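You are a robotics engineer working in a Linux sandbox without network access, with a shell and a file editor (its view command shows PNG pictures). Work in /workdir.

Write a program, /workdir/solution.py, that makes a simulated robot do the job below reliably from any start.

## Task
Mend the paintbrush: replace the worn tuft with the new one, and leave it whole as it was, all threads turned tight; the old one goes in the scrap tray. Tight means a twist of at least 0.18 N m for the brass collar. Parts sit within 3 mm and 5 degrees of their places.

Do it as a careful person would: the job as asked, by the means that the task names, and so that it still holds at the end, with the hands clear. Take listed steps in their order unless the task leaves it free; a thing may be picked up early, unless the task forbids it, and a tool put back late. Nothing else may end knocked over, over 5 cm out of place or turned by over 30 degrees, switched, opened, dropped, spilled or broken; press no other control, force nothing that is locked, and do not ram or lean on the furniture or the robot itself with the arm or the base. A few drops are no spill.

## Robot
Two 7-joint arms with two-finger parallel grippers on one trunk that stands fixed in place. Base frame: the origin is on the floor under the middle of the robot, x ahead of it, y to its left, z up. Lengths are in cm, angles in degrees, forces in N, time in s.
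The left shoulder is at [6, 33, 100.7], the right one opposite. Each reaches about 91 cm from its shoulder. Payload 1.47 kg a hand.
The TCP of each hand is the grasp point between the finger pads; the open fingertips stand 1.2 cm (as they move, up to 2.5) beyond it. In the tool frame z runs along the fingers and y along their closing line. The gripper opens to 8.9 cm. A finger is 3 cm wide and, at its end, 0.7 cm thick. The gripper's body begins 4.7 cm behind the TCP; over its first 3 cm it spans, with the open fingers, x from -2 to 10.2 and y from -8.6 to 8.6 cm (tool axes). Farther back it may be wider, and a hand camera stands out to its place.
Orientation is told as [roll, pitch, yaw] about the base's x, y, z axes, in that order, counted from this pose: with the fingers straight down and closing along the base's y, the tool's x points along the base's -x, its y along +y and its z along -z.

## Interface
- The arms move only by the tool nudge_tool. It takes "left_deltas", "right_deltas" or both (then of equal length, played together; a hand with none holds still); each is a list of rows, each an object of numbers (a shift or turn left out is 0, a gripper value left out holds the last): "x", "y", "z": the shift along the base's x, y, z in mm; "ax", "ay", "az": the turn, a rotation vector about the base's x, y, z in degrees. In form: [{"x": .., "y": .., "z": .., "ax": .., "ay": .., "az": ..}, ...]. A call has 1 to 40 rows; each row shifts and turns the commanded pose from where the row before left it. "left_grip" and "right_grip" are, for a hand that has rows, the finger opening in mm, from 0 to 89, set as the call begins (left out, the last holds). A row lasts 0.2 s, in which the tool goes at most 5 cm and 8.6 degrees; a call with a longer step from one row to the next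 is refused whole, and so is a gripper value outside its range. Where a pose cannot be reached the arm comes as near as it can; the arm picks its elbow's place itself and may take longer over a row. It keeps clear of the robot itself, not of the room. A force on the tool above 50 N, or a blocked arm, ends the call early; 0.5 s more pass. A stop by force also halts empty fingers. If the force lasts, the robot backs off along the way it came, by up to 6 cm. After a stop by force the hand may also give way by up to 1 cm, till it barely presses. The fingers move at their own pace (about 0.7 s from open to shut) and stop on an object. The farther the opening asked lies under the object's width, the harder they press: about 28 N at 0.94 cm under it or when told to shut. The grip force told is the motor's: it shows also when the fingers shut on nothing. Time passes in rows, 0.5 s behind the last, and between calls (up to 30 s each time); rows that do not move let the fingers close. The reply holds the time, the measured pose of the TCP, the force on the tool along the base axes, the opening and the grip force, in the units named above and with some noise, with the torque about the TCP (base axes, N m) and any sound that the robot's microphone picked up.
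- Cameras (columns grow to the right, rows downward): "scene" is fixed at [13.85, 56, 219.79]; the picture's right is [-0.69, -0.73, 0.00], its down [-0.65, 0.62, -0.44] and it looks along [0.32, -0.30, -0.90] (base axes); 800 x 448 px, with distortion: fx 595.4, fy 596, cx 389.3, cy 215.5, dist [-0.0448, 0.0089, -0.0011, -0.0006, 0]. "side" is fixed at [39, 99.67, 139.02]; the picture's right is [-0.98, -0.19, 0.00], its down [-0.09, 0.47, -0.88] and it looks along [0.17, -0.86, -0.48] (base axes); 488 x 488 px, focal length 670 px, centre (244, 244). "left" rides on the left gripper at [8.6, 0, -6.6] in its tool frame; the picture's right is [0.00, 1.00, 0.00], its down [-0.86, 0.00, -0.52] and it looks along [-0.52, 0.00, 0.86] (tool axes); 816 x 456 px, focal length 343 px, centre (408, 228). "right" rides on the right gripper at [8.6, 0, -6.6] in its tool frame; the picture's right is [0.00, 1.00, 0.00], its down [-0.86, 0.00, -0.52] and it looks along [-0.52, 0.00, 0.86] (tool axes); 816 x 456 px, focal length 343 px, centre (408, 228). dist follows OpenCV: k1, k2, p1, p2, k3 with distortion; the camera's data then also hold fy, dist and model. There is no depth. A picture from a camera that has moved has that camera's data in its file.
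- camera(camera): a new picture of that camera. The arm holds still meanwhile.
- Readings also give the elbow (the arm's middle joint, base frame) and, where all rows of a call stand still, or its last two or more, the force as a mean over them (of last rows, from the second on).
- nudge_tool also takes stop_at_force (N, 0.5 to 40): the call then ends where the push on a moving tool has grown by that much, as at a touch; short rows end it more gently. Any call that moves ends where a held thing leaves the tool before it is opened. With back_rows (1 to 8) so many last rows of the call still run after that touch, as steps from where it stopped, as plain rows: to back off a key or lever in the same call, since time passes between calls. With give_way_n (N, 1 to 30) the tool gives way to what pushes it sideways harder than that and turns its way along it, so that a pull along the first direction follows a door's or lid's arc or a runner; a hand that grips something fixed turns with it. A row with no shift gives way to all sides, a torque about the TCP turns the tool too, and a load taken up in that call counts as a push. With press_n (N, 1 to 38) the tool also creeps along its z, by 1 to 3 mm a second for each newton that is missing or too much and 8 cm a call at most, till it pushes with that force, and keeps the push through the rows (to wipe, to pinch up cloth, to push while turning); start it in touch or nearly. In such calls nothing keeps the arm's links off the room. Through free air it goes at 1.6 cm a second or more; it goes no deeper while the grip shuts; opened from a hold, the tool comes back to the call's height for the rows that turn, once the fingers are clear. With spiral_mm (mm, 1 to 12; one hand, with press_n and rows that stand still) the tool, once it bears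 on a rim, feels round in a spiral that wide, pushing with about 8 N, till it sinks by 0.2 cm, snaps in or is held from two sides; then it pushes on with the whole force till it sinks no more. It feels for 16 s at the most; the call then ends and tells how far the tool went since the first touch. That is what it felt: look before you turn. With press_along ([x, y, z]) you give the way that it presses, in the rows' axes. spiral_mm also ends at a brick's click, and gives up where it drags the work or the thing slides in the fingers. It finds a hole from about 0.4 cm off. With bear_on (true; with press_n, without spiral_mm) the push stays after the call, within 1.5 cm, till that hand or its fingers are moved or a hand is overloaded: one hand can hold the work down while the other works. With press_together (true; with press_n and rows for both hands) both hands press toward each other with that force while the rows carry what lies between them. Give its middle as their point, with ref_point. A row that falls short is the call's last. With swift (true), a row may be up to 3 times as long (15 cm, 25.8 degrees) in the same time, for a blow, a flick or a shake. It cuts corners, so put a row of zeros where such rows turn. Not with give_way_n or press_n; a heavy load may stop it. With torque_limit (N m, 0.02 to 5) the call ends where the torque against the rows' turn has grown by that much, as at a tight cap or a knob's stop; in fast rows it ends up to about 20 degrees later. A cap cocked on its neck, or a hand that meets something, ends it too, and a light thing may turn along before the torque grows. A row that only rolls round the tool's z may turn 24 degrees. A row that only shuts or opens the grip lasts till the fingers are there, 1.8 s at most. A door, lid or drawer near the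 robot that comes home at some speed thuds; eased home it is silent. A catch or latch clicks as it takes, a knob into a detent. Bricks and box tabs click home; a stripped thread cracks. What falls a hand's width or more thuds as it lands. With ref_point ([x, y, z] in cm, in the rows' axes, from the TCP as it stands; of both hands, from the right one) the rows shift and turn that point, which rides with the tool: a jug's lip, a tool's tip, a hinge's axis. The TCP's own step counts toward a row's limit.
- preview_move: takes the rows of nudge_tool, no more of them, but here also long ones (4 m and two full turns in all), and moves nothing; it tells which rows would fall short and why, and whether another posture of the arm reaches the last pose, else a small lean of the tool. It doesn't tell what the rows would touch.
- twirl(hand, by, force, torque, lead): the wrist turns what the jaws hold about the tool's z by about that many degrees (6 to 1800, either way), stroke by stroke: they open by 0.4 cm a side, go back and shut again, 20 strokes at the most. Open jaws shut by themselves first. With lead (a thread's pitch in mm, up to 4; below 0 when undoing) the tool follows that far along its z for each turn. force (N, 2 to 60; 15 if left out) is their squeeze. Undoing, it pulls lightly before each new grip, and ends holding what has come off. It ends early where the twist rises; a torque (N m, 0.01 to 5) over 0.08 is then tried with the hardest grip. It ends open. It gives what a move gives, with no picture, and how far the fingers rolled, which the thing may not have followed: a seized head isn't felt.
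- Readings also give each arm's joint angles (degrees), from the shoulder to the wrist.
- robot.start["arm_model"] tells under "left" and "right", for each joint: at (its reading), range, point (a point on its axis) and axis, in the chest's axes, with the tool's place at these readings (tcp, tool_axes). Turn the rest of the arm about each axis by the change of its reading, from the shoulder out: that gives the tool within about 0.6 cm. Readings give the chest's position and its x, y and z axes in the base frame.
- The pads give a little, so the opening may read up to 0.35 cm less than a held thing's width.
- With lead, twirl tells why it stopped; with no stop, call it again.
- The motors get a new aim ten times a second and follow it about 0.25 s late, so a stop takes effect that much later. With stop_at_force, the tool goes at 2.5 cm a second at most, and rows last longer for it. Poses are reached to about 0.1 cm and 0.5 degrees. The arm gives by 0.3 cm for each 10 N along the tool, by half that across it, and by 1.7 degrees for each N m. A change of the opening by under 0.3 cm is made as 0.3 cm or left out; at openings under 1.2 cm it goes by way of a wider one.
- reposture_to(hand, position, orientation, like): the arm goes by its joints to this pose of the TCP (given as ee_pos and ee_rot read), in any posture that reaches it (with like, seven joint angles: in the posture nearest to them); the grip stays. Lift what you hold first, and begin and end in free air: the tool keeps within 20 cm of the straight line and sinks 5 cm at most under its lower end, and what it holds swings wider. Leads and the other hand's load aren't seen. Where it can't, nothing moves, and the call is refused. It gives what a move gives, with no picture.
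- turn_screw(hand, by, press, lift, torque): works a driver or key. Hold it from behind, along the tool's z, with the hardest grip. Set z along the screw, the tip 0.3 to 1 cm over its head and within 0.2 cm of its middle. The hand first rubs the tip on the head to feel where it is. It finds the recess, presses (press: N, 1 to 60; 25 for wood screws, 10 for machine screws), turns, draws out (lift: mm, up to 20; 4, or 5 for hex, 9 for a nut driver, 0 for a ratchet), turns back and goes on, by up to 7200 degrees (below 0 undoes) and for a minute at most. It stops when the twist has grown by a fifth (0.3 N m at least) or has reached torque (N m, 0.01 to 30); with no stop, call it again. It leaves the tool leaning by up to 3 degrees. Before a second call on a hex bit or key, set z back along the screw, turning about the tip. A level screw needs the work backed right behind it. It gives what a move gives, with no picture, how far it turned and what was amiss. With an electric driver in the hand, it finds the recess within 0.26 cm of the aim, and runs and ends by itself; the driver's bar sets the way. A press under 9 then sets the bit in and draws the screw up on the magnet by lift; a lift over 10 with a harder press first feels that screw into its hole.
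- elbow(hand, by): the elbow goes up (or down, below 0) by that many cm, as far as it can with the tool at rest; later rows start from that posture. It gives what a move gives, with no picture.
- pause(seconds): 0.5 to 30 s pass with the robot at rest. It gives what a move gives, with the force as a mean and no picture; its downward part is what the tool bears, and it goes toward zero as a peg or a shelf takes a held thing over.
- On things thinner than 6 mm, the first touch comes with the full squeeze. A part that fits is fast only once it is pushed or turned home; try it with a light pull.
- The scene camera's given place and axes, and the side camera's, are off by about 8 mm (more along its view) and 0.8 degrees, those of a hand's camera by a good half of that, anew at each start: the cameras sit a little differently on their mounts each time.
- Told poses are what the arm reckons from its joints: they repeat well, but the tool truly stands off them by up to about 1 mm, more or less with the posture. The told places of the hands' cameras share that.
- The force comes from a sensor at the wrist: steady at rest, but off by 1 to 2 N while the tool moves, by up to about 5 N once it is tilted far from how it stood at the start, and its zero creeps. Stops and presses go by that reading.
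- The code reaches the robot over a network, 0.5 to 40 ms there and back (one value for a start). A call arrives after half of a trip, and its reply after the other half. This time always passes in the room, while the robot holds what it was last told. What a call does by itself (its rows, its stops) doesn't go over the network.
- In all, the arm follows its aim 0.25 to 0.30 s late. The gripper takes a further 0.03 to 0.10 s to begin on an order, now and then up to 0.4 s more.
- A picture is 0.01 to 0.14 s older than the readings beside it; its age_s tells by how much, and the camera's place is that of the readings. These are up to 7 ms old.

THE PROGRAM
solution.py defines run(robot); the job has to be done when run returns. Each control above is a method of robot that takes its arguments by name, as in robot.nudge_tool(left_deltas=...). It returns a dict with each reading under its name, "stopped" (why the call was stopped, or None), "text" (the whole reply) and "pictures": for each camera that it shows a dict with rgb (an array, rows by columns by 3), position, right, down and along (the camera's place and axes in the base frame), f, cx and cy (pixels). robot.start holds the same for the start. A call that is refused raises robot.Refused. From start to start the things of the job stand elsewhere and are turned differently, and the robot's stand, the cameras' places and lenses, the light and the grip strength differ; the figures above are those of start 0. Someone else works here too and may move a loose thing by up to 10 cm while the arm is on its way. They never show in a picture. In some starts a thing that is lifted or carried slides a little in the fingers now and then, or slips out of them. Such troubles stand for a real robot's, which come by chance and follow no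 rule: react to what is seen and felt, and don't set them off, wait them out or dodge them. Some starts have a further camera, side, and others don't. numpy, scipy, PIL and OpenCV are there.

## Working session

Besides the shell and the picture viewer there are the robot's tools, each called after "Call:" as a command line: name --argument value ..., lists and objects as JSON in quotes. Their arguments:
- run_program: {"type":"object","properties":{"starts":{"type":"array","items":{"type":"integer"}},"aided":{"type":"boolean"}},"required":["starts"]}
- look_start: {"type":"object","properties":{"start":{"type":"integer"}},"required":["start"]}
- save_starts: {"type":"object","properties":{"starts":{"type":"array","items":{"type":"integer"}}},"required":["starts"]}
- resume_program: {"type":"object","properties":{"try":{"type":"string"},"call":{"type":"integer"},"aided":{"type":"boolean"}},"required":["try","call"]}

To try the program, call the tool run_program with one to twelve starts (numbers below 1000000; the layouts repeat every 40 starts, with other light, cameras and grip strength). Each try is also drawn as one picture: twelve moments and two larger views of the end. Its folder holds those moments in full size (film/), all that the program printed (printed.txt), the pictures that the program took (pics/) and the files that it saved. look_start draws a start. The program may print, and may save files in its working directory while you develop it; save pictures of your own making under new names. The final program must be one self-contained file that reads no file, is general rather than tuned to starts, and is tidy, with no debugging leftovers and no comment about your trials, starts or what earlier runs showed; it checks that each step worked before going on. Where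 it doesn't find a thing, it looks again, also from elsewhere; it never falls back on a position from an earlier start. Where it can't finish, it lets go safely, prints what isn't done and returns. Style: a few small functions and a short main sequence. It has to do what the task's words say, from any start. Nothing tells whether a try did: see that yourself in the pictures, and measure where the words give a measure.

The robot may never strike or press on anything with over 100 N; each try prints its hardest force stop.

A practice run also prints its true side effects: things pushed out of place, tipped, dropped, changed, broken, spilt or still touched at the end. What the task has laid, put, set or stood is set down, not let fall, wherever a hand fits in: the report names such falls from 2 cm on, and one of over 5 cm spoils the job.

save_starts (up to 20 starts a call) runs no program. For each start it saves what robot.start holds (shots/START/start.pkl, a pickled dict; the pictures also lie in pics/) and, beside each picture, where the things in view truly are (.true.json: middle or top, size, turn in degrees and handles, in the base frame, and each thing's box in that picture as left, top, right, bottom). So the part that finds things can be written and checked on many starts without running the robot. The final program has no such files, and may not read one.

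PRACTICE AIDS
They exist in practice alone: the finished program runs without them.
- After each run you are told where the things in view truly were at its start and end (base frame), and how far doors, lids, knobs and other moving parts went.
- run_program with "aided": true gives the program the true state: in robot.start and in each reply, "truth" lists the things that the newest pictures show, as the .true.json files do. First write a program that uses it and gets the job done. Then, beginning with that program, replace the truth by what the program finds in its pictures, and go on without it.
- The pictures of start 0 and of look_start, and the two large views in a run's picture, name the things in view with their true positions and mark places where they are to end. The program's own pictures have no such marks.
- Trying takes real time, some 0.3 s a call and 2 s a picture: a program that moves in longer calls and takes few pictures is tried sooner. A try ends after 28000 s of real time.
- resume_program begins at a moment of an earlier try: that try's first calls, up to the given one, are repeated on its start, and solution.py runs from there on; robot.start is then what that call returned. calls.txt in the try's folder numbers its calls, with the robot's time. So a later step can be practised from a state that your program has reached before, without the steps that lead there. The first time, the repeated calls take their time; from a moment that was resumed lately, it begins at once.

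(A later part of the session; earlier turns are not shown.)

Call:
run_program --starts '[37,7,8,9,10,11,12,13,14,16]' --aided true

```text
start 37: the program ran to its end; ended at 374 s after 319 calls; force stops 0; side effects: none; picture: runs/013_start37/film.png
truly, at the start (base frame, cm): new tuft middle [64.4, -18.5, 77.7], turned -128.0 degrees; twine bridle middle [60.0, -9.0, 87.9], turned -90.0 degrees; brass collar middle [60.0, -9.0, 85.8], turned -90.0 degrees; worn tuft middle [60.0, -9.0, 88.2], turned -90.0 degrees; scrap tray top [49.4, 3.8, 74.4], turned -106.0 degrees; locking peg middle [64.1, -46.9, 76.5], turned -90.0 degrees; brush stock middle [51.1, -53.0, 75.1], turned -90.0 degrees; short cane middle [68.7, -42.8, 77.8], turned -90.0 degrees; paintbrush handle middle [60.0, -9.0, 79.9], turned -90.0 degrees; short cane middle [68.7, -46.9, 77.8], turned -90.0 degrees; scrap tray middle [49.4, 3.8, 75.3], turned -106.0 degrees; locking peg middle [64.1, -55.1, 76.5], turned -90.0 degrees; short cane middle [68.7, -51.0, 77.8], turned -90.0 degrees; short cane middle [68.7, -55.1, 77.8], turned -90.0 degrees; short cane middle [68.7, -59.2, 77.8], turned -90.0 degrees
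truly, at the end (base frame, cm): new tuft middle [60.0, -9.0, 88.2], turned 87.0 degrees; twine bridle middle [60.1, -9.0, 87.9], turned -74.0 degrees; brass collar middle [60.0, -9.0, 85.8], turned 89.0 degrees; worn tuft middle [49.4, 3.7, 78.1], turned -74.0 degrees; scrap tray top [49.4, 3.8, 74.4], turned -106.0 degrees; madder red t-shirt middle [48.2, 40.4, 76.6], its own corners (two of the hem, then the upper outer ends) [[50.0, 39.6, 74.1], [46.6, 45.5, 74.1], [44.4, 49.1, 74.5], [54.8, 33.1, 74.1]], the middle of its top edge [48.2, 51.9, 74.1], 24% lying open; brush stock middle [51.1, -53.0, 75.1], turned -90.0 degrees; locking peg middle [64.1, -46.9, 76.5], turned -90.0 degrees; locking peg middle [64.1, -55.1, 76.5], turned -90.0 degrees; short cane middle [68.7, -51.0, 77.8], turned -90.0 degrees; short cane middle [68.7, -46.9, 77.8], turned -90.0 degrees; short cane middle [68.7, -55.1, 77.8], turned -90.0 degrees; short cane middle [68.7, -42.8, 77.8], turned -90.0 degrees; short cane middle [68.7, -59.2, 77.8], turned -90.0 degrees

start 7: the program ran to its end; ended at 123 s after 99 calls; force stops 1, the hardest at 83 N; side effects: mop handle tipped; mop handle was pushed out of place; picture: runs/013_start7/film.png
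truly, at the start (base frame, cm): new tuft middle [60.5, 10.1, 77.7], turned -170.0 degrees; twine bridle middle [60.0, 1.0, 87.9], turned -90.0 degrees; brass collar middle [60.0, 1.0, 85.8], turned -90.0 degrees; worn tuft middle [60.0, 1.0, 88.2], turned -90.0 degrees; scrap tray top [57.8, -13.2, 74.4], turned -160.0 degrees; paintbrush handle middle [60.0, 1.0, 79.9], turned -90.0 degrees; scrap tray middle [57.8, -13.2, 75.3], turned -160.0 degrees
truly, at the end (base frame, cm): new tuft middle [62.4, 16.7, 75.2], turned -22.0 degrees; twine bridle middle [49.0, 0.9, 74.9], turned -96.0 degrees; brass collar middle [58.6, 8.6, 76.3], turned 99.0 degrees; worn tuft middle [60.6, 9.0, 76.2], turned 99.0 degrees; scrap tray top [57.8, -13.2, 74.4], turned -160.0 degrees; paintbrush handle middle [52.3, 7.8, 75.8], turned 99.0 degrees; scrap tray middle [57.8, -13.2, 75.3], turned -160.0 degrees; paintbrush leaflet middle [83.3, 1.0, 87.3], turned -91.0 degrees; brush stock middle [51.1, -43.0, 75.1], turned -90.0 degrees; locking peg middle [64.1, -45.1, 76.5], turned -90.0 degrees; short cane middle [68.7, -49.2, 77.8], turned -90.0 degrees; locking peg middle [64.1, -36.9, 76.5], turned -90.0 degrees; short cane middle [68.7, -45.1, 77.8], turned -90.0 degrees; short cane middle [68.7, -41.0, 77.8], turned -90.0 degrees; short cane middle [68.7, -36.9, 77.8], turned -90.0 degrees; short cane middle [68.7, -32.8, 77.8], turned -90.0 degrees
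GAVE UP {'name': 'clamp ring', 'centre': [58.7, 8.7, 76.2], 'size': [3.6, 3.6, 0.9], 'yaw': 97.0, 'tilt': 85, 'foot_top_z': [74.1, 78.3]}

start 8: the program crashed; ended at 0 s after 0 calls; force stops 0; side effects: none; picture: runs/013_start8/film.png
truly, at the start (base frame, cm): new tuft middle [59.4, -12.2, 77.7], turned 155.0 degrees; twine bridle middle [65.0, -4.0, 87.9], turned -90.0 degrees; brass collar middle [65.0, -4.0, 85.8], turned -90.0 degrees; worn tuft middle [65.0, -4.0, 88.2], turned -90.0 degrees; scrap tray top [68.5, 11.5, 74.4], turned -114.0 degrees
truly, at the end (base frame, cm): new tuft middle [59.4, -12.2, 77.7], turned 155.0 degrees; twine bridle middle [65.0, -4.0, 87.9], turned -90.0 degrees; brass collar middle [65.0, -4.0, 85.8], turned -90.0 degrees; worn tuft middle [65.0, -4.0, 88.2], turned -90.0 degrees; scrap tray top [68.5, 11.5, 74.4], turned -114.0 degrees
Traceback (most recent call last):
  File "solution.py", line 226, in run
    try: job(robot)
         ~~~^^^^^^^
  File "solution.py", line 234, in job
    brush = np.array(TRUTH['paintbrush handle']['centre'][:2])
                     ~~~~~^^^^^^^^^^^^^^^^^^^^^
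KeyError: 'paintbrush handle'

start 9: the program ran to its end; ended at 355 s after 304 calls; force stops 0; side effects: none; picture: runs/013_start9/film.png
truly, at the start (base frame, cm): new tuft middle [67.5, 13.0, 77.7], turned 5.0 degrees; twine bridle middle [60.0, 11.0, 87.9], turned -90.0 degrees; brass collar middle [60.0, 11.0, 85.8], turned -90.0 degrees; worn tuft middle [60.0, 11.0, 88.2], turned -90.0 degrees; scrap tray top [55.7, 23.7, 74.4], turned -63.0 degrees; scrap tray middle [55.7, 23.7, 75.3], turned -63.0 degrees; paintbrush handle middle [60.0, 11.0, 79.9], turned -90.0 degrees; madder red t-shirt middle [48.2, 60.4, 76.6], its own corners (two of the hem, then the upper outer ends) [[50.0, 59.6, 74.1], [46.6, 65.5, 74.1], [44.4, 69.1, 74.5], [54.8, 53.1, 74.1]], the middle of its top edge [48.2, 71.9, 74.1], 24% lying open; brush stock middle [51.1, -33.0, 75.1], turned -90.0 degrees
truly, at the end (base frame, cm): new tuft middle [60.0, 11.0, 88.2], turned -172.0 degrees; twine bridle middle [59.9, 11.0, 87.9], turned -90.0 degrees; brass collar middle [60.0, 11.0, 85.8], turned -116.0 degrees; worn tuft middle [55.6, 23.7, 78.1], turned -77.0 degrees; scrap tray top [55.7, 23.7, 74.4], turned -63.0 degrees; madder red t-shirt middle [48.2, 60.4, 76.6], its own corners (two of the hem, then the upper outer ends) [[50.0, 59.6, 74.1], [46.6, 65.5, 74.1], [44.4, 69.1, 74.5], [54.8, 53.1, 74.1]], the middle of its top edge [48.2, 71.9, 74.1], 24% lying open; brush stock middle [51.1, -33.0, 75.1], turned -90.0 degrees; locking peg middle [64.1, -35.1, 76.5], turned -90.0 degrees; brush yoke middle [52.0, -68.0, 74.5], turned -87.0 degrees; short cane middle [68.7, -39.2, 77.8], turned -90.0 degrees; short cane middle [68.7, -35.1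, 77.8], turned -90.0 degrees; short cane middle [68.7, -31.0, 77.8], turned -90.0 degrees; locking peg middle [64.1, -26.9, 76.5], turned -90.0 degrees; scrap tray middle [55.7, 23.7, 75.3], turned -63.0 degrees; short cane middle [68.7, -26.9, 77.8], turned -90.0 degrees; rake brush leaflet middle [84.4, -50.0, 87.3], turned -90.0 degrees

start 10: the program ran to its end; ended at 336 s after 286 calls; force stops 0; side effects: none; picture: runs/013_start10/film.png
truly, at the start (base frame, cm): new tuft middle [47.3, 0.5, 77.7], turned 0.0 degrees; twine bridle middle [60.0, -9.0, 87.9], turned -90.0 degrees; brass collar middle [60.0, -9.0, 85.8], turned -90.0 degrees; worn tuft middle [60.0, -9.0, 88.2], turned -90.0 degrees; scrap tray top [58.3, 7.2, 74.4], turned -105.0 degrees; paintbrush handle middle [60.0, -9.0, 79.9], turned -90.0 degrees; scrap tray middle [58.3, 7.2, 75.3], turned -105.0 degrees
truly, at the end (base frame, cm): new tuft middle [60.0, -9.0, 88.2], turned -18.0 degrees; clamp ring middle [60.0, -9.0, 86.1], turned -90.0 degrees; twine bridle middle [60.0, -9.0, 87.9], turned -109.0 degrees; brass collar middle [60.0, -9.0, 85.8], turned 90.0 degrees; worn tuft middle [58.2, 7.2, 78.1], turned -75.0 degrees; scrap tray top [58.3, 7.2, 74.4], turned -105.0 degrees; madder red t-shirt middle [48.2, 40.4, 76.6], its own corners (two of the hem, then the upper outer ends) [[50.0, 39.7, 74.1], [46.6, 45.5, 74.1], [44.4, 49.1, 74.5], [54.8, 33.1, 74.1]], the middle of its top edge [48.2, 51.9, 74.1], 24% lying open; brush stock middle [51.1, -53.0, 75.1], turned -90.0 degrees; locking peg middle [64.1, -46.9, 76.5], turned -90.0 degrees; locking peg middle [64.1, -55.1, 76.5], turned -90.0 degrees; short cane middle [68.7, -51.0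, 77.8], turned -90.0 degrees; short cane middle [68.7, -46.9, 77.8], turned -90.0 degrees; short cane middle [68.7, -55.1, 77.8], turned -90.0 degrees; short cane middle [68.7, -42.8, 77.8], turned -90.0 degrees; short cane middle [68.7, -59.2, 77.8], turned -90.0 degrees

start 11: the program ran to its end; ended at 350 s after 303 calls; force stops 0; side effects: none; picture: runs/013_start11/film.png
truly, at the start (base frame, cm): new tuft middle [64.0, -10.8, 77.7], turned -156.0 degrees; twine bridle middle [65.0, 1.0, 87.9], turned -90.0 degrees; brass collar middle [65.0, 1.0, 85.8], turned -90.0 degrees; worn tuft middle [65.0, 1.0, 88.2], turned -90.0 degrees; scrap tray top [64.1, 19.0, 74.4], turned -107.0 degrees; paintbrush handle middle [65.0, 1.0, 79.9], turned -90.0 degrees
truly, at the end (base frame, cm): new tuft middle [65.0, 1.0, 88.2], turned -149.0 degrees; twine bridle middle [64.9, 0.9, 87.9], turned -90.0 degrees; brass collar middle [65.0, 1.0, 85.8], turned -122.0 degrees; worn tuft middle [64.0, 19.0, 78.1], turned -74.0 degrees; scrap tray top [64.1, 19.0, 74.4], turned -107.0 degrees; madder red t-shirt middle [53.2, 50.4, 76.6], its own corners (two of the hem, then the upper outer ends) [[55.0, 49.7, 74.1], [51.6, 55.5, 74.1], [49.4, 59.1, 74.5], [59.8, 43.1, 74.1]], the middle of its top edge [53.1, 61.9, 74.1], 24% lying open; brush stock middle [56.1, -43.0, 75.1], turned -90.0 degrees; locking peg middle [69.1, -45.1, 76.5], turned -90.0 degrees; locking peg middle [69.1, -36.9, 76.5], turned -90.0 degrees; short cane middle [73.7, -49.2, 77.8], turned -90.0 degrees; short cane middle [73.7, -45.1, 77.8], turned -90.0 degrees; short cane middle [73.7, -41.0, 77.8], turned -90.0 degrees; short cane middle [73.7, -36.9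, 77.8], turned -90.0 degrees; short cane middle [73.7, -32.8, 77.8], turned -90.0 degrees; brush yoke middle [57.0, -78.0, 74.5], turned -87.0 degrees; scrap tray middle [64.1, 19.0, 75.3], turned -107.0 degrees

start 12: the program crashed; ended at 0 s after 0 calls; force stops 0; side effects: none; picture: runs/013_start12/film.png
truly, at the start (base frame, cm): new tuft middle [56.6, 6.1, 77.7], turned -111.0 degrees; twine bridle middle [65.0, 1.0, 87.9], turned -90.0 degrees; brass collar middle [65.0, 1.0, 85.8], turned -90.0 degrees; worn tuft middle [65.0, 1.0, 88.2], turned -90.0 degrees; scrap tray top [59.7, 18.9, 74.4], turned -60.0 degrees; scrap tray middle [59.7, 18.9, 75.3], turned -60.0 degrees
truly, at the end (base frame, cm): new tuft middle [56.6, 6.1, 77.7], turned -111.0 degrees; twine bridle middle [65.0, 1.0, 87.9], turned -90.0 degrees; brass collar middle [65.0, 1.0, 85.8], turned -90.0 degrees; worn tuft middle [65.0, 1.0, 88.2], turned -90.0 degrees; scrap tray top [59.7, 18.9, 74.4], turned -60.0 degrees; scrap tray middle [59.7, 18.9, 75.3], turned -60.0 degrees
Traceback (most recent call last):
  File "solution.py", line 226, in run
    try: job(robot)
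         ~~~^^^^^^^
  File "solution.py", line 234, in job
    brush = np.array(TRUTH['paintbrush handle']['centre'][:2])
                     ~~~~~^^^^^^^^^^^^^^^^^^^^^
KeyError: 'paintbrush handle'

start 13: the program ran to its end; ended at 347 s after 293 calls; force stops 0; side effects: none; picture: runs/013_start13/film.png
truly, at the start (base frame, cm): new tuft middle [53.4, -25.8, 77.7], turned -175.0 degrees; twine bridle middle [60.0, -4.0, 87.9], turned -90.0 degrees; brass collar middle [60.0, -4.0, 85.8], turned -90.0 degrees; worn tuft middle [60.0, -4.0, 88.2], turned -90.0 degrees; scrap tray top [60.7, 14.7, 74.4], turned -73.0 degrees; paintbrush handle middle [60.0, -4.0, 79.9], turned -90.0 degrees; scrap tray middle [60.7, 14.7, 75.3], turned -73.0 degrees
truly, at the end (base frame, cm): new tuft middle [60.0, -4.0, 88.2], turned -158.0 degrees; twine bridle middle [59.9, -4.0, 87.9], turned -90.0 degrees; brass collar middle [60.0, -4.0, 85.8], turned 94.0 degrees; worn tuft middle [60.7, 14.7, 78.1], turned -85.0 degrees; scrap tray top [60.7, 14.7, 74.4], turned -73.0 degrees; madder red t-shirt middle [48.2, 45.4, 76.6], its own corners (two of the hem, then the upper outer ends) [[50.0, 44.7, 74.1], [46.6, 50.5, 74.1], [44.4, 54.1, 74.5], [54.8, 38.1, 74.1]], the middle of its top edge [48.2, 56.9, 74.1], 24% lying open; brush stock middle [51.1, -48.0, 75.1], turned -90.0 degrees; locking peg middle [64.1, -50.1, 76.5], turned -90.0 degrees; locking peg middle [64.1, -41.9, 76.5], turned -90.0 degrees; short cane middle [68.7, -50.1, 77.8], turned -90.0 degrees; short cane middle [68.7, -46.0, 77.8], turned -90.0 degrees; short cane middle [68.7, -54.2, 77.8], turned -90.0 degrees; short cane middle [68.7, -41.9, 77.8], turned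 -90.0 degrees; short cane middle [68.7, -37.8, 77.8], turned -90.0 degrees; brush yoke middle [52.0, -83.0, 74.5], turned -87.0 degrees; rake brush leaflet middle [84.4, -65.0, 87.3], turned -90.0 degrees

start 14: the program crashed; ended at 0 s after 0 calls; force stops 0; side effects: none; picture: runs/013_start14/film.png
truly, at the start (base frame, cm): new tuft middle [58.5, -14.4, 77.7], turned 121.0 degrees; twine bridle middle [65.0, 1.0, 87.9], turned -90.0 degrees; brass collar middle [65.0, 1.0, 85.8], turned -90.0 degrees; worn tuft middle [65.0, 1.0, 88.2], turned -90.0 degrees; scrap tray top [54.8, 15.8, 74.4], turned -123.0 degrees; scrap tray middle [54.8, 15.8, 75.3], turned -123.0 degrees
truly, at the end (base frame, cm): new tuft middle [58.5, -14.4, 77.7], turned 121.0 degrees; twine bridle middle [65.0, 1.0, 87.9], turned -90.0 degrees; brass collar middle [65.0, 1.0, 85.8], turned -90.0 degrees; worn tuft middle [65.0, 1.0, 88.2], turned -90.0 degrees; scrap tray top [54.8, 15.8, 74.4], turned -123.0 degrees; scrap tray middle [54.8, 15.8, 75.3], turned -123.0 degrees
Traceback (most recent call last):
  File "solution.py", line 226, in run
    try: job(robot)
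         ~~~^^^^^^^
  File "solution.py", line 234, in job
    brush = np.array(TRUTH['paintbrush handle']['centre'][:2])
                     ~~~~~^^^^^^^^^^^^^^^^^^^^^
KeyError: 'paintbrush handle'

start 16: the program ran to its end; ended at 349 s after 303 calls; force stops 0; side effects: none; picture: runs/013_start16/film.png
truly, at the start (base frame, cm): new tuft middle [69.6, -7.0, 77.7], turned 154.0 degrees; twine bridle middle [60.0, -9.0, 87.9], turned -90.0 degrees; brass collar middle [60.0, -9.0, 85.8], turned -90.0 degrees; worn tuft middle [60.0, -9.0, 88.2], turned -90.0 degrees; scrap tray top [57.8, 11.0, 74.4], turned -94.0 degrees; paintbrush handle middle [60.0, -9.0, 79.9], turned -90.0 degrees; scrap tray middle [57.8, 11.0, 75.3], turned -94.0 degrees; locking peg middle [64.1, -46.9, 76.5], turned -90.0 degrees; short cane middle [68.7, -42.8, 77.8], turned -90.0 degrees
truly, at the end (base frame, cm): new tuft middle [60.0, -9.0, 88.2], turned -157.0 degrees; clamp ring middle [60.1, -8.9, 86.1], turned -78.0 degrees; twine bridle middle [60.1, -9.0, 87.9], turned -77.0 degrees; brass collar middle [60.0, -9.0, 85.8], turned 90.0 degrees; worn tuft middle [57.8, 11.0, 78.1], turned -73.0 degrees; scrap tray top [57.8, 11.0, 74.4], turned -94.0 degrees; madder red t-shirt middle [48.2, 40.4, 76.6], its own corners (two of the hem, then the upper outer ends) [[50.0, 39.7, 74.1], [46.6, 45.5, 74.1], [44.4, 49.1, 74.5], [54.8, 33.1, 74.1]], the middle of its top edge [48.2, 51.9, 74.1], 24% lying open; brush stock middle [51.1, -53.0, 75.1], turned -90.0 degrees; locking peg middle [64.1, -46.9, 76.5], turned -90.0 degrees; locking peg middle [64.1, -55.1, 76.5], turned -90.0 degrees; short cane middle [68.7, -51.0, 77.8], turned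 -90.0 degrees; short cane middle [68.7, -46.9, 77.8], turned -90.0 degrees; short cane middle [68.7, -55.1, 77.8], turned -90.0 degrees; short cane middle [68.7, -42.8, 77.8], turned -90.0 degrees; short cane middle [68.7, -59.2, 77.8], turned -90.0 degrees
```

```bash
cd /workdir; grep -n "MOVED\|LOST\|TEXT\|BUMP\|SHORT\|MISSED" runs/013*/debug.txt | cut -c1-330; grep "in hand" runs/013*/debug.txt | grep -v "tilt [01] " | head -20;  grep -h "begin\|rest" runs/013_start37/debug.txt | sed 's/F .*J/J/'
```

```text
runs/013_start37/debug.txt:67:   TEXT 248.3 ['stopped in row 4 (right hand): the held thing left the tool; the commanded pose is now the measured one']
runs/013_start37/debug.txt:69:LOST r t 248.3 [63.11, 2.88, 82.43] [0.3, 0.0, -73.1] F [-0.4, 0.1, 0.3] Tz 0.0 gap 3.56 0.0 J [36, 50, -6, 68, 5, 63, -77] stopped in row 4 (right hand): the held thing left the tool; the commanded pose is now the
runs/013_start37/debug.txt:70:   LOST {'name': 'brass collar', 'centre': [63.3, 2.9, 75.1], 'size': [4.6, 4.6, 2.3], 'yaw': 32.0, 'tilt': 0, 'foot_top_z': [74.0, 76.3]}
runs/013_start7/debug.txt:25:   TEXT 117.7 ['stops so far: 1, the hardest at 83 N', 'stopped in row 8 (left hand): the force on the tool passed its limit at 83 N (the readings are from after the stop); the commanded pose is now the measured one']
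runs/013_start7/debug.txt:27:   TEXT 118.8 ['stops so far: 1, the hardest at 83 N']
runs/013_start7/debug.txt:30:   TEXT 119.7 ['stops so far: 1, the hardest at 83 N']
runs/013_start7/debug.txt:31:   TEXT 120.9 ['stops so far: 1, the hardest at 83 N']
runs/013_start7/debug.txt:33:   TEXT 122.5 ['stops so far: 1, the hardest at 83 N']
runs/013_start10/debug.txt:   in hand down brass collar [-0.09 -0.04  1.86] tilt 4 gap 4.49
runs/013_start7/debug.txt:   in hand low brass collar [ 0.45 -0.13  0.96] tilt 6 gap 4.48
runs/013_start7/debug.txt:   in hand down brass collar [ 0.48 -0.05  0.97] tilt 6 gap 4.48
begin l t 1.7 [49.95, 23.97, 104.0] [-0.1, 0.1, 20.2] J [28, -6, -16, 111, -2, 74, -147] 
begin r t 8.4 [50.0, -24.01, 104.01] [0.2, -0.1, -19.9] J [25, -6, -13, 112, -1, 74, -147] 
rest r t 10.2 [48.01, -50.0, 102.97] [0.0, 0.1, -59.9] J [8, -6, -29, 112, -3, 73, -140] 
rest l t 23.0 [47.98, 50.06, 102.96] [-0.1, 0.0, 59.5] J [31, -8, -50, 112, -6, 73, -137] 
rest r t 374.4 [48.04, -49.87, 103.06] [0.3, 0.1, -60.0] J [-7, -5, -14, 112, -1, 73, -141] 
```

```bash
cd /workdir && cat aided.py && ls runs | tail -30
```

```text
import json
from collections import namedtuple
import numpy as np
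from scipy.spatial.transform import Rotation

TABLE = 74.0
Part = namedtuple("Part", "name width height radius seat tips")
BRIDLE = Part("twine bridle", 3.2, 1.8, 1.6, 13.0, 0.35)
COLLAR = Part("brass collar", 4.55, 2.3, 2.3, 10.7, 0.65)
RING = Part("clamp ring", 3.6, 0.9, 1.8, 11.7, 0.15)
WORN = Part("worn tuft", 2.05, 7.4, 1.5, 10.5, 3.6)
NEW = Part("new tuft", 2.05, 7.4, 1.5, 10.5, 3.6)
LOG = []
import builtins
DBG = open('debug.txt', 'w')
def print(*a):
    builtins.print(*a, file=DBG, flush=True)
TRUTH = {}

def attitude(yaw, tilt=0.0):
    return Rotation.from_euler("yz", [180 + tilt, yaw], degrees=True)

def tip_reach(gap):
    return np.sqrt(5.5 ** 2 - (gap / 2 - 0.9) ** 2) - 3.0

class Lost(Exception): pass

class Hand:
    def __init__(self, robot, side):
        self.robot, self.side = robot, side
        self.sign = 1 if side == "left" else -1
        self.shoulder = np.array([6, 33 * self.sign, 100.7])
        self.reply = robot.start
        self.yaw, self.tilt = 0.0, 0.0
    def read(self, key): return np.array(self.reply[f"{self.side}_{key}"], float)
    @property
    def pos(self): return self.read("ee_pos")
    @property
    def gap(self): return float(self.read("finger_gap"))
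    @property
    def rot(self): return Rotation.from_euler("xyz", self.read("ee_rot"), degrees=True) * attitude(0)
    def show(self, tag):
        d, k = self.reply, self.side
        print(tag, k[0], 't', d['time_s'], d[k+'_ee_pos'], d[k+'_ee_rot'], 'F', d[k+'_contact_force'], 'Tz', d[k+'_ft_torque'][2], 'gap', d[k+'_finger_gap'], d[k+'_gripper_force'], 'J', [round(j) for j in d[k+'_joint angles']], (d['stopped'] or '')[:90])
    def play(self, rows, gap=None, **options):
        if gap is not None: options[f"{self.side}_grip"] = float(gap * 10)
        keys = "x", "y", "z", "ax", "ay", "az"
        rows = [dict(zip(keys, map(float, row))) for row in rows]
        for k in range(0, len(rows), 40):
            self.reply = self.robot.nudge_tool(**{f"{self.side}_deltas": rows[k:k + 40]}, **options)
            odd=[l for l in self.reply['text'].split('\n') if not l.startswith(('left','right','chest','time_s')) and 'as much as was asked' not in l and 'torque grew' not in l]
            if odd: print('   TEXT', self.reply['time_s'], odd)
            if self.reply["stopped"]: break
        return self.reply["stopped"]
    def move(self, pos, yaw=None, tilt=None, step=3.0, **options):
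        yaw = self.yaw if yaw is None else yaw
        tilt = self.tilt if tilt is None else tilt
        shift = np.asarray(pos) - self.pos
        n = int(max(np.linalg.norm(shift) / step, np.hypot(yaw - self.yaw, tilt - self.tilt) / 7.5)) + 1
        rots = [self.rot] + [attitude(*a) for a in np.linspace((self.yaw, self.tilt), (yaw, tilt), n + 1)[1:]]
        rows = [[*shift * 10 / n, *(b * a.inv()).as_rotvec(degrees=True)] for a, b in zip(rots, rots[1:])]
        self.yaw, self.tilt = yaw, tilt
        return self.play(rows, **options)
    def settle(self, pos, **kw):
        self.move(pos, **kw)
        for _ in range(2):
            if np.linalg.norm(self.pos - pos) > 0.05: self.move(pos)
        if np.linalg.norm(self.pos - pos) > 0.15: self.show('SHORT %s' % np.round(pos,2))
    def grip(self, gap): return self.play([[0] * 6], gap)
    def spin(self, angle, rise=0.0, pace=20, **options):
        n = max(1, int(np.ceil(abs(angle) / pace)))
        stopped = self.play([[0, 0, rise * 10 / n, 0, 0, angle / n]] * n, **options)
        seen = self.read("ee_rot")[2]
        lo = min(self.yaw, self.yaw + angle) - 20
        self.yaw = (seen - lo) % 360 + lo if stopped else self.yaw + angle
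        return stopped
    def begin(self, pos, yaw):
        like = [35, 15, -10, 95, 5, 70, -140]
        self.reply = self.robot.reposture_to(hand=self.side, position=list(map(float, pos)), orientation=[0, 0, yaw], like=like)
        self.yaw = yaw; self.show('begin')
    def look(self, tag):
        r = self.robot.camera(camera=self.side)
        T = {t['name']: t for t in r['truth'] if 'centre' in t}
        TRUTH.update(T)
        LOG.append(dict(tag=tag, side=self.side, pos=self.pos.tolist(), rot=self.read('ee_rot').tolist(), gap=self.gap, truth=T, cam=np.array(r['pictures'][self.side]['position']).tolist()))
        return T
    def reaches(self, pos, yaw, tilt):
        along = attitude(yaw, tilt).apply([0, 0, 1])
        flange = np.asarray(pos) - 24.7 * along - self.shoulder
        axial = flange @ along
        radial = np.linalg.norm(flange - axial * along)
        return np.hypot(axial, radial - 7.6) < 63.3
    def yaws(self, pos):
        d = np.asarray(pos)[:2] - self.shoulder[:2]
        return np.degrees(np.arctan2(d[1], d[0])) + self.sign * np.arange(25, 336, 10)
    def rest(self):
        self.move([*self.pos[:2], max(self.pos[2], 99)], tilt=0) if False else None
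        self.move([48, 50 * self.sign, 103], 60 * self.sign, 0, step=4.5); self.show('rest')

def hand_points(gap):
    y = gap / 2
    pts = [(x, s * (y + dy), z) for s in (1, -1) for x in (-1.3, 1.3) for dy, z in ((0, tip_reach(gap)), (0.8, tip_reach(gap)), (1.5, 0), (0, 0), (3.2, -1.5), (4.2, -3), (4.2, -4.7))]
    pts += [(x, y, z) for x in (-3.8, 0, 3.8) for y in (-5.5, -2.7, 0, 2.7, 5.5) for z in (-7, -12)]
    pts += [(x, y, z) for x in (5.5, 8, 10.4) for y in (-2.4, 0, 2.4) for z in (-4.7, -9)]
    return np.array(pts)

def clearance(points, obstacles):
    o = np.array(obstacles)
    side = np.linalg.norm(points[:, None, :2] - o[:, :2], axis=-1) - o[:, 2]
    over = points[:, None, 2] - TABLE - o[:, 3]
    return np.maximum(side, over).min()

def where(part):
    t = TRUTH[part.name]
    return np.array([*t['centre'][:2], t['foot_top_z'][0]])

def obstacles(skip, brush, mounted):
    obs = [(brush[0] + dx, brush[1] + dy, 2.6, 5.2) for dx in (-2, 2) for dy in (-3, 0, 3)]
    if not mounted: obs.append((*brush, 2.3, 18))
    for p in (BRIDLE, COLLAR, RING, WORN, NEW):
        if p is not skip and p.name in TRUTH and where(p)[2] < 76: obs.append((*where(p)[:2], p.radius, p.height + .4))
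    for y in np.arange(-25, 26, 3):
        for h in range(0, 27, 3): obs.append((brush[0] + 12 + 2 + h * .53, brush[1] + y, 2, h+1))
    return obs

def tcp_for(part, foot, yaw, tilt):
    return foot + [0, 0, part.tips + 1.0] - (tip_reach(part.width) - 1.0) * attitude(yaw, tilt).apply([0, 0, 1])

def best_yaw(hand, part, foot, tilt, brush, top):
    obs = obstacles(part, brush, foot[2] > 80)
    best = None
    for k, yaw in enumerate(hand.yaws(foot)):
        tcp = tcp_for(part, foot, yaw, tilt)
        if not (hand.reaches(tcp, yaw, tilt) and hand.reaches(tcp + [0, 0, top - foot[2]], yaw, tilt)): continue
        c = clearance(tcp + attitude(yaw, tilt).apply(hand_points(part.width + 2)), obs)
        score = min(c, 2.0) - 0.03 * k
        if best is None or score > best[0]: best = (score, yaw, c)
    return best

def inhand(hand, part, T, tag):
    if part.name in T:
        t = T[part.name]
        print('   in hand', tag, part.name, np.round(hand.rot.inv().apply(np.array(t['centre']) - hand.pos), 2), 'tilt', t['tilt'], 'gap', hand.gap)
    else: print('   in hand', tag, 'not seen')

def transfer(hands, main, part, goal, brush, lifted=False, only_pick=False):
    top = TABLE + (18.6 if part.height < 3 else 13.5)
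    if not lifted:
        foot = where(part)
        plans = []
        for hand in hands:
            for tilt in (0, -12, 12, -24, 24):
                a, b = best_yaw(hand, part, foot, tilt, brush, top), best_yaw(hand, part, goal, tilt, brush, top)
                if a and b: plans.append((min(a[0], b[0]) - abs(tilt) * .04 - .5 * (hand is not main), hand, tilt, a, b))
        _, hand, tilt, a, b = max(plans, key=lambda p: p[0])
        print('==', part.name, hand.side, 'tilt', tilt, np.round(a, 1), np.round(b, 1), 'from', foot, 'to', goal)
        if hand is not main: main.rest()
        yaw = a[1]
        tcp = tcp_for(part, foot, yaw, tilt)
        hand.move([*tcp[:2], 95.3], yaw, tilt, gap=part.width + 2); hand.look('high ' + part.name)
        for _ in range(3):
            if np.linalg.norm(where(part) - foot) > .3:
                print('MOVED', part.name, foot, where(part), hand.reply['time_s']); 
                if np.linalg.norm(where(part) - foot) > 1: return False
            foot = where(part); tcp = tcp_for(part, foot, yaw, tilt)
            if foot[2] > 80: break
            hand.settle(tcp + [0, 0, part.height - part.tips + 1.2]); hand.look('hover ' + part.name)
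            if np.linalg.norm(where(part) - foot) <= .3: break
        s = hand.move(tcp, stop_at_force=6)
        if s: hand.show('BUMP')
        hand.settle(tcp); hand.look('around ' + part.name)
        hand.grip(part.width - 1); hand.show('grip')
        if abs(hand.gap - part.width) > .3: print('MISSED'); hand.grip(part.width + 2); hand.move([*hand.pos[:2], 95.3]); hand.look('missed'); return False
        inhand(hand, part, hand.look('gripped ' + part.name), 'gripped')
    else:
        hand, tilt = main, 0
        foot = where(part); b = best_yaw(hand, part, goal, 0, brush, top)
    def check(tag):
        T = hand.look(tag + ' ' + part.name); inhand(hand, part, T, tag)
        if hand.gap < part.width - .4:
            hand.show('LOST'); hand.play([[0]*6]*8); T = hand.look('lost'); hand.robot.camera(camera='scene')
            r=hand.robot.camera(camera='scene'); TRUTH.update({t['name']: t for t in r['truth'] if 'centre' in t})
            print('   LOST', TRUTH[part.name]); hand.grip(part.width + 2); hand.move([*hand.pos[:2], 95.3]); hand.look('lost')
            return True
    s = hand.move(hand.pos + [0, 0, top - foot[2]], step=1.5)
    if check('lifted'): return False
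    yaw = b[1]; tcp = tcp_for(part, goal, yaw, tilt)
    hand.move([*tcp[:2], hand.pos[2]], yaw, tilt, step=2.5)
    if check('carried'): return False
    if goal[2] > 80:
        t = TRUTH[part.name]; off = np.array(t['centre'][:2]) - hand.pos[:2]
        tcp[:2] = goal[:2] - off if np.linalg.norm(goal[:2] - off - tcp[:2]) > .15 else tcp[:2]
        hand.settle([*tcp[:2], hand.pos[2]])
    else:
        hand.move(tcp + [0, 0, 1.5], step=2.5)
        if check('low'): return False
    s = hand.move(tcp - [0, 0, .6], stop_at_force=3, step=.4); hand.show('down %.2f' % (hand.pos[2] - tcp[2]))
    if check('down'): return False
    hand.grip(part.width + 1.6)
    hand.move([*hand.pos[:2], 95.3]); hand.look('placed ' + part.name)
    print('   placed', TRUTH[part.name]['centre'], TRUTH[part.name]['tilt'])
    if hand is not main: hand.rest()
    return True

def do(hands, main, part, goal, brush, **kw):
    for _ in range(4):
        if TRUTH[part.name]['tilt'] > 20: raise Lost(str(TRUTH[part.name]))
        if transfer(hands, main, part, goal, brush, **kw): return
        kw = {}
    raise Lost(part.name)

def parking(hand, brush):
    best = None
    tray = np.array(TRUTH['scrap tray']['centre'][:2])
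    others = [where(p)[:2] for p in (BRIDLE, COLLAR, RING, NEW) if p.name in TRUTH and where(p)[2] < 76]
    for dx in np.arange(-16, 5.):
        for dy in np.arange(-20, 21.):
            p = brush + [dx, dy]
            if not hand.reaches([*p, 95.5], 0, 0): continue
            c = min([np.linalg.norm(p - tray) - 7, np.hypot(max(abs(dx) - 4, 0), max(abs(dy) - 5, 0)), dx + 21.5] + [np.linalg.norm(p - o) - 2.3 for o in others])
            s = min(c, 6.5) - .05 * np.hypot(dx, dy)
            if best is None or s > best[0]: best = s, p
    return np.array([*best[1], TABLE])

def run(robot):
    try: job(robot)
    except Lost as e: builtins.print('GAVE UP', e)
    finally: json.dump(LOG, open('log.json', 'w'))

def job(robot):
    LOG.clear(); TRUTH.clear()
    TRUTH.update({t['name']: t for t in robot.start['truth'] if 'centre' in t})
    hands = Hand(robot, 'left'), Hand(robot, 'right')
    brush = np.array(TRUTH['paintbrush handle']['centre'][:2])
    main, other = hands if brush[1] > 0 else hands[::-1]
    for h in (other, main):
        h.begin([50, 24 * h.sign, 104], 20 * h.sign)
    main.rest()
    for h in (other, main):
        s = h.sign
        h.move([46, brush[1] + 16 * s, 108], 15 * s, 15, gap=8.9); h.look('survey')
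        h.move([56, brush[1] + 14 * s, 104], 40 * s, 25); h.look('survey')
        for yaw, back in ((0, 4), (50, 2), (100, 2)):
            yaw = s * yaw
            p = np.array([*brush, 96]) + attitude(yaw).apply([back, 0, 0])
            if h is other: p[1] += 6 * s; p[0] -= 3
            h.move(p, yaw, 0); h.look('calib'); h.show('calib')
        if h is other: h.rest()
    seat = lambda p: np.array([*brush, TABLE + p.seat])
    do(hands, main, BRIDLE, parking(main, brush), brush)
    y0 = 15 * main.sign
    lo, hi = sorted((y0, y0 + 180 * main.sign))
    tcp = tcp_for(COLLAR, seat(COLLAR), 0, 0)
    main.move([*brush, 95.3], y0, 0, gap=6.2); main.look('high brass collar')
    main.move(tcp, stop_at_force=6); main.look('around brass collar')
    for k in range(9):
        main.spin(lo - main.yaw); main.settle(tcp, yaw=lo)
        main.grip(3.5)
        main.spin(180, .075, pace=15); tcp = tcp + [0, 0, .075 * (k < 6)]
        if k in (0, 3): main.show('undo')
        if k >= 5:
            main.play([[0]*6]*3); f0 = main.read('contact_force')[2]
            main.play([[0, 0, 2, 0, 0, 0]] * 5 + [[0] * 6] * 3); f1 = main.read('contact_force')[2]
            T = main.look('test brass collar'); on = T['paintbrush handle']['centre'][2] > 80.3
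            print('   stroke', k, 'weight', round(f0 - f1, 1), f0, f1, 'on', on)
            if not on: break
            main.play([[0, 0, -2, 0, 0, 0]] * 5)
        main.grip(5.8)
    do(hands, main, COLLAR, parking(main, brush), brush, lifted=True)
    main.look('x')
    main.move([*brush, 95.3], main.yaws(brush)[0], 0); main.look('x')
    do(hands, main, RING, parking(main, brush), brush)
    tray = np.array([*TRUTH['scrap tray']['centre'][:2], TABLE + .4])
    do(hands, main, WORN, tray, brush)
    do(hands, main, NEW, seat(NEW), brush)
    do(hands, main, RING, seat(RING), brush)
    do(hands, main, COLLAR, seat(COLLAR) + [0, 0, .48], brush)
    tcp = tcp_for(COLLAR, seat(COLLAR), 0, 0) + [0, 0, .48]
    main.move([*brush, 95.3], y0, 0, gap=5.8)
    main.move(tcp, stop_at_force=6)
    for k in range(10):
        main.spin(hi - main.yaw); main.settle(tcp, yaw=hi)
        main.grip(3.5)
        s = main.spin(-180, -.075, pace=15 if k < 5 else 6, torque_limit=.25); tcp = tcp - [0, 0, .075 * (k < 6)]
        main.show('do %d' % k)
        if s:
            for j in range(12):
                main.play([[0,0,0,0,0,-2]] + [[0]*6]*3); main.yaw -= 2; print('     ', main.read('ft_torque')[2], main.gap)
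                if main.read('ft_torque')[2] > .3: break
            main.grip(5.8); break
        main.grip(5.8)
    main.look('tight'); print(TRUTH['brass collar'])
    main.move([*brush, 95.3]); main.spin(y0 - main.yaw)
    do(hands, main, BRIDLE, seat(BRIDLE), brush)
    main.rest()
    print('DONE')
003_start2
004_start2
005_start2
006_start2
007_start2
008_start2
009_start2
010_start2
011_start0
011_start15
012_start0
012_start1
012_start3
012_start4
012_start5
012_start6
013_start10
013_start11
013_start12
013_start13
013_start14
013_start16
013_start37
013_start7
013_start8
013_start9
```

```bash
cd /workdir && cat runs/013_start7/debug.txt | head -80; cat mont.py vw.py ortho.py
```

```text
begin r t 1.6 [50.03, -24.04, 104.01] [0.2, 0.1, -20.0] F [-0.1, 0.0, 0.3] Tz 0.0 gap 8.88 0.1 J [28, -6, -16, 111, -2, 74, -147] 
begin l t 3.2 [50.0, 24.01, 103.99] [0.2, 0.1, 20.0] F [-0.2, -0.3, 0.3] Tz 0.0 gap 8.88 0.1 J [29, -6, -16, 111, -2, 75, -147] 
rest l t 5.8 [48.06, 49.95, 103.03] [-0.1, 0.0, 60.1] F [0.0, 0.0, -0.1] Tz 0.0 gap 8.88 0.1 J [12, -6, -32, 112, -3, 73, -139] 
calib r t 10.6 [52.98, -4.94, 96.1] [0.1, -0.1, 0.5] F [0.1, 0.0, 0.5] Tz 0.0 gap 8.88 0.1 J [38, 15, -8, 99, 2, 66, -151] 
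calib r t 12.6 [55.76, -3.48, 96.08] [0.1, 0.1, -50.4] F [-0.1, 0.0, 0.0] Tz 0.0 gap 8.88 0.1 J [43, 22, -15, 90, 6, 69, -103] 
calib r t 14.6 [57.35, -3.02, 95.93] [-0.1, 0.1, -100.1] F [-0.1, 0.2, -0.1] Tz -0.01 gap 8.88 0.0 J [48, 26, -23, 85, 11, 71, -56] 
rest r t 17.7 [47.9, -50.08, 102.96] [0.3, -0.1, -59.9] F [0.1, 0.2, 0.2] Tz 0.0 gap 8.88 0.1 J [29, -8, -48, 112, -6, 73, -137] 
calib l t 24.8 [55.97, 0.94, 95.98] [-0.1, 0.3, -0.1] F [-0.1, -0.2, 0.0] Tz 0.0 gap 8.88 0.0 J [40, 25, -9, 85, 4, 70, -150] 
calib l t 26.8 [58.64, -0.5, 96.05] [0.0, -0.2, 50.1] F [-0.4, 0.3, 0.0] Tz -0.01 gap 8.88 0.1 J [45, 32, -18, 75, 10, 74, -103] 
calib l t 28.8 [60.4, -0.99, 95.95] [0.1, -0.2, 100.1] F [-0.1, -0.3, -0.1] Tz -0.01 gap 8.88 0.1 J [47, 38, -24, 67, 15, 78, -55] 
== twine bridle left tilt 0 [ 2.  -5.7  5.8] [  2.  -11.7   4.3] from [60.  1. 87.] to [49.  1. 74.]
grip l t 37.4 [60.01, 0.99, 89.85] [-0.2, 0.4, -5.3] F [0.0, -0.1, 0.1] Tz 0.0 gap 3.16 24.8 J [36, 35, -7, 80, 5, 66, -158] 
   in hand gripped twine bridle [-0.01 -0.08  1.95] tilt 1 gap 3.16
   in hand lifted twine bridle [-0.01 -0.15  1.98] tilt 1 gap 3.16
   in hand carried twine bridle [-0.07 -0.13  1.91] tilt 1 gap 3.16
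   in hand low twine bridle [-0.04 -0.08  1.92] tilt 1 gap 3.16
down 0.04 l t 44.2 [49.01, 1.02, 76.85] [0.1, 0.2, -11.4] F [-0.1, -0.2, 0.5] Tz 0.0 gap 3.16 24.9 J [42, 29, -5, 113, 4, 38, -158] stopped in row 6 (left hand): the force on the tool changed by as much as was asked; the c
   in hand down twine bridle [-0.02 -0.12  1.95] tilt 1 gap 3.16
   placed [49.0, 0.9, 74.9] 0
undo l t 58.9 [60.05, 1.1, 87.78] [0.0, 0.2, -164.6] F [2.3, 0.7, -0.6] Tz -0.01 gap 4.48 26.6 J [60, 43, -42, 81, 29, 67, 30] 
undo l t 86.8 [60.09, 1.12, 88.0] [0.1, 0.5, -164.2] F [2.1, 1.1, 0.2] Tz -0.02 gap 4.48 27.7 J [61, 43, -43, 82, 30, 67, 30] 
   stroke 5 weight 11.8 -0.3 -12.1 on False
   in hand lifted brass collar [-0.01  0.04  2.41] tilt 1 gap 4.48
   in hand carried brass collar [ 0.18 -0.1   2.38] tilt 1 gap 4.48
   TEXT 117.7 ['stops so far: 1, the hardest at 83 N', 'stopped in row 8 (left hand): the force on the tool passed its limit at 83 N (the readings are from after the stop); the commanded pose is now the measured one']
   in hand low brass collar [ 0.45 -0.13  0.96] tilt 6 gap 4.48
   TEXT 118.8 ['stops so far: 1, the hardest at 83 N']
down 9.70 l t 118.8 [51.47, 9.54, 86.68] [-0.4, -0.8, -2.5] F [0.2, -0.3, -0.7] Tz 0.0 gap 4.48 24.8 J [47, 15, -21, 117, 7, 48, -160] stopped in row 2 (left hand): the force on the tool changed by as much as was asked; the c
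   in hand down brass collar [ 0.48 -0.05  0.97] tilt 6 gap 4.48
   TEXT 119.7 ['stops so far: 1, the hardest at 83 N']
   TEXT 120.9 ['stops so far: 1, the hardest at 83 N']
   placed [58.6, 8.6, 76.3] 86
   TEXT 122.5 ['stops so far: 1, the hardest at 83 N']
import sys,cv2,numpy as np
def mont(files,out,cols=2,scale=1.0,crop=None):
    ims=[]
    for f in files:
        im=cv2.imread(f) if isinstance(f,str) else f
        if crop: im=im[crop[1]:crop[3],crop[0]:crop[2]]
        if scale!=1: im=cv2.resize(im,None,fx=scale,fy=scale,interpolation=cv2.INTER_CUBIC if scale>1 else cv2.INTER_AREA)
        ims.append(im)
    h=max(i.shape[0] for i in ims); w=max(i.shape[1] for i in ims)
    rows=(len(ims)+cols-1)//cols
    M=np.zeros((rows*h,cols*w,3),np.uint8)
    for k,i in enumerate(ims):
        M[k//cols*h:k//cols*h+i.shape[0],k%cols*w:k%cols*w+i.shape[1]]=i
    cv2.imwrite(out,M)
import sys,glob,os
from mont import *
run=sys.argv[1]; cam=sys.argv[2]; a=int(sys.argv[3]) if len(sys.argv)>3 else 1; b=int(sys.argv[4]) if len(sys.argv)>4 else 999
cols=int(sys.argv[5]) if len(sys.argv)>5 else 4
full=len(sys.argv)>6
d=glob.glob(f'runs/{run}_*')[0]
fs=[f for f in sorted(glob.glob(d+f'/pics/*{cam}*.png')) if a<=int(os.path.basename(f)[:3])<=b]
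ims=[]
for f in fs:
    im=cv2.imread(f)
    if 'left' in f or 'right' in f:
        im=cv2.rotate(im,cv2.ROTATE_180)
        if not full: im=im[:380,220:596].copy()
    cv2.putText(im,os.path.basename(f)[:5],(3,im.shape[0]-6),0,0.5,(0,255,0),1)
    ims.append(im)
print([os.path.basename(f) for f in fs])
mont(ims,'v/a.png',cols)
import pickle,numpy as np,cv2,json,glob
from mont import mont
def proj(p,P):
    d=P-np.array(p['position']); z=d@np.array(p['along'])
    return np.stack([p['cx']+p['f']*(d@np.array(p['right']))/z,p['cy']+p['f']*(d@np.array(p['down']))/z],-1)
def ortho(p,z=74,res=0.2):
    xs=np.arange(95,30,-res); ys=np.arange(50,-55,-res)
    X,Y=np.meshgrid(xs,ys,indexing='ij')
    uv=proj(p,np.stack([X,Y,np.full_like(X,z)],-1)).astype(np.float32)
    return cv2.remap(p['rgb'],uv[...,0],uv[...,1],cv2.INTER_LINEAR)
if __name__=='__main__':
    ims=[]
    for s in (0,9,15,16,22,25,31,37,38):
        d=pickle.load(open(f'shots/{s}/start.pkl','rb'))
        im=ortho(d['pictures']['right' if s not in (0,9,37) else 'left'])[...,::-1].copy()
        for x in range(40,95,10): cv2.line(im,(0,int((95-x)*5)),(12,int((95-x)*5)),(0,255,0)); cv2.putText(im,str(x),(14,int((95-x)*5)+4),0,.4,(0,255,0))
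        for y in range(-50,50,10): cv2.line(im,(int((50-y)*5),325),(int((50-y)*5),313),(0,255,0)); cv2.putText(im,str(y),(int((50-y)*5)-8,310),0,.4,(0,255,0))
        cv2.putText(im,str(s),(250,20),0,.7,(0,0,255),2)
        ims.append(im)
    mont(ims,'v/a.png',3)
```

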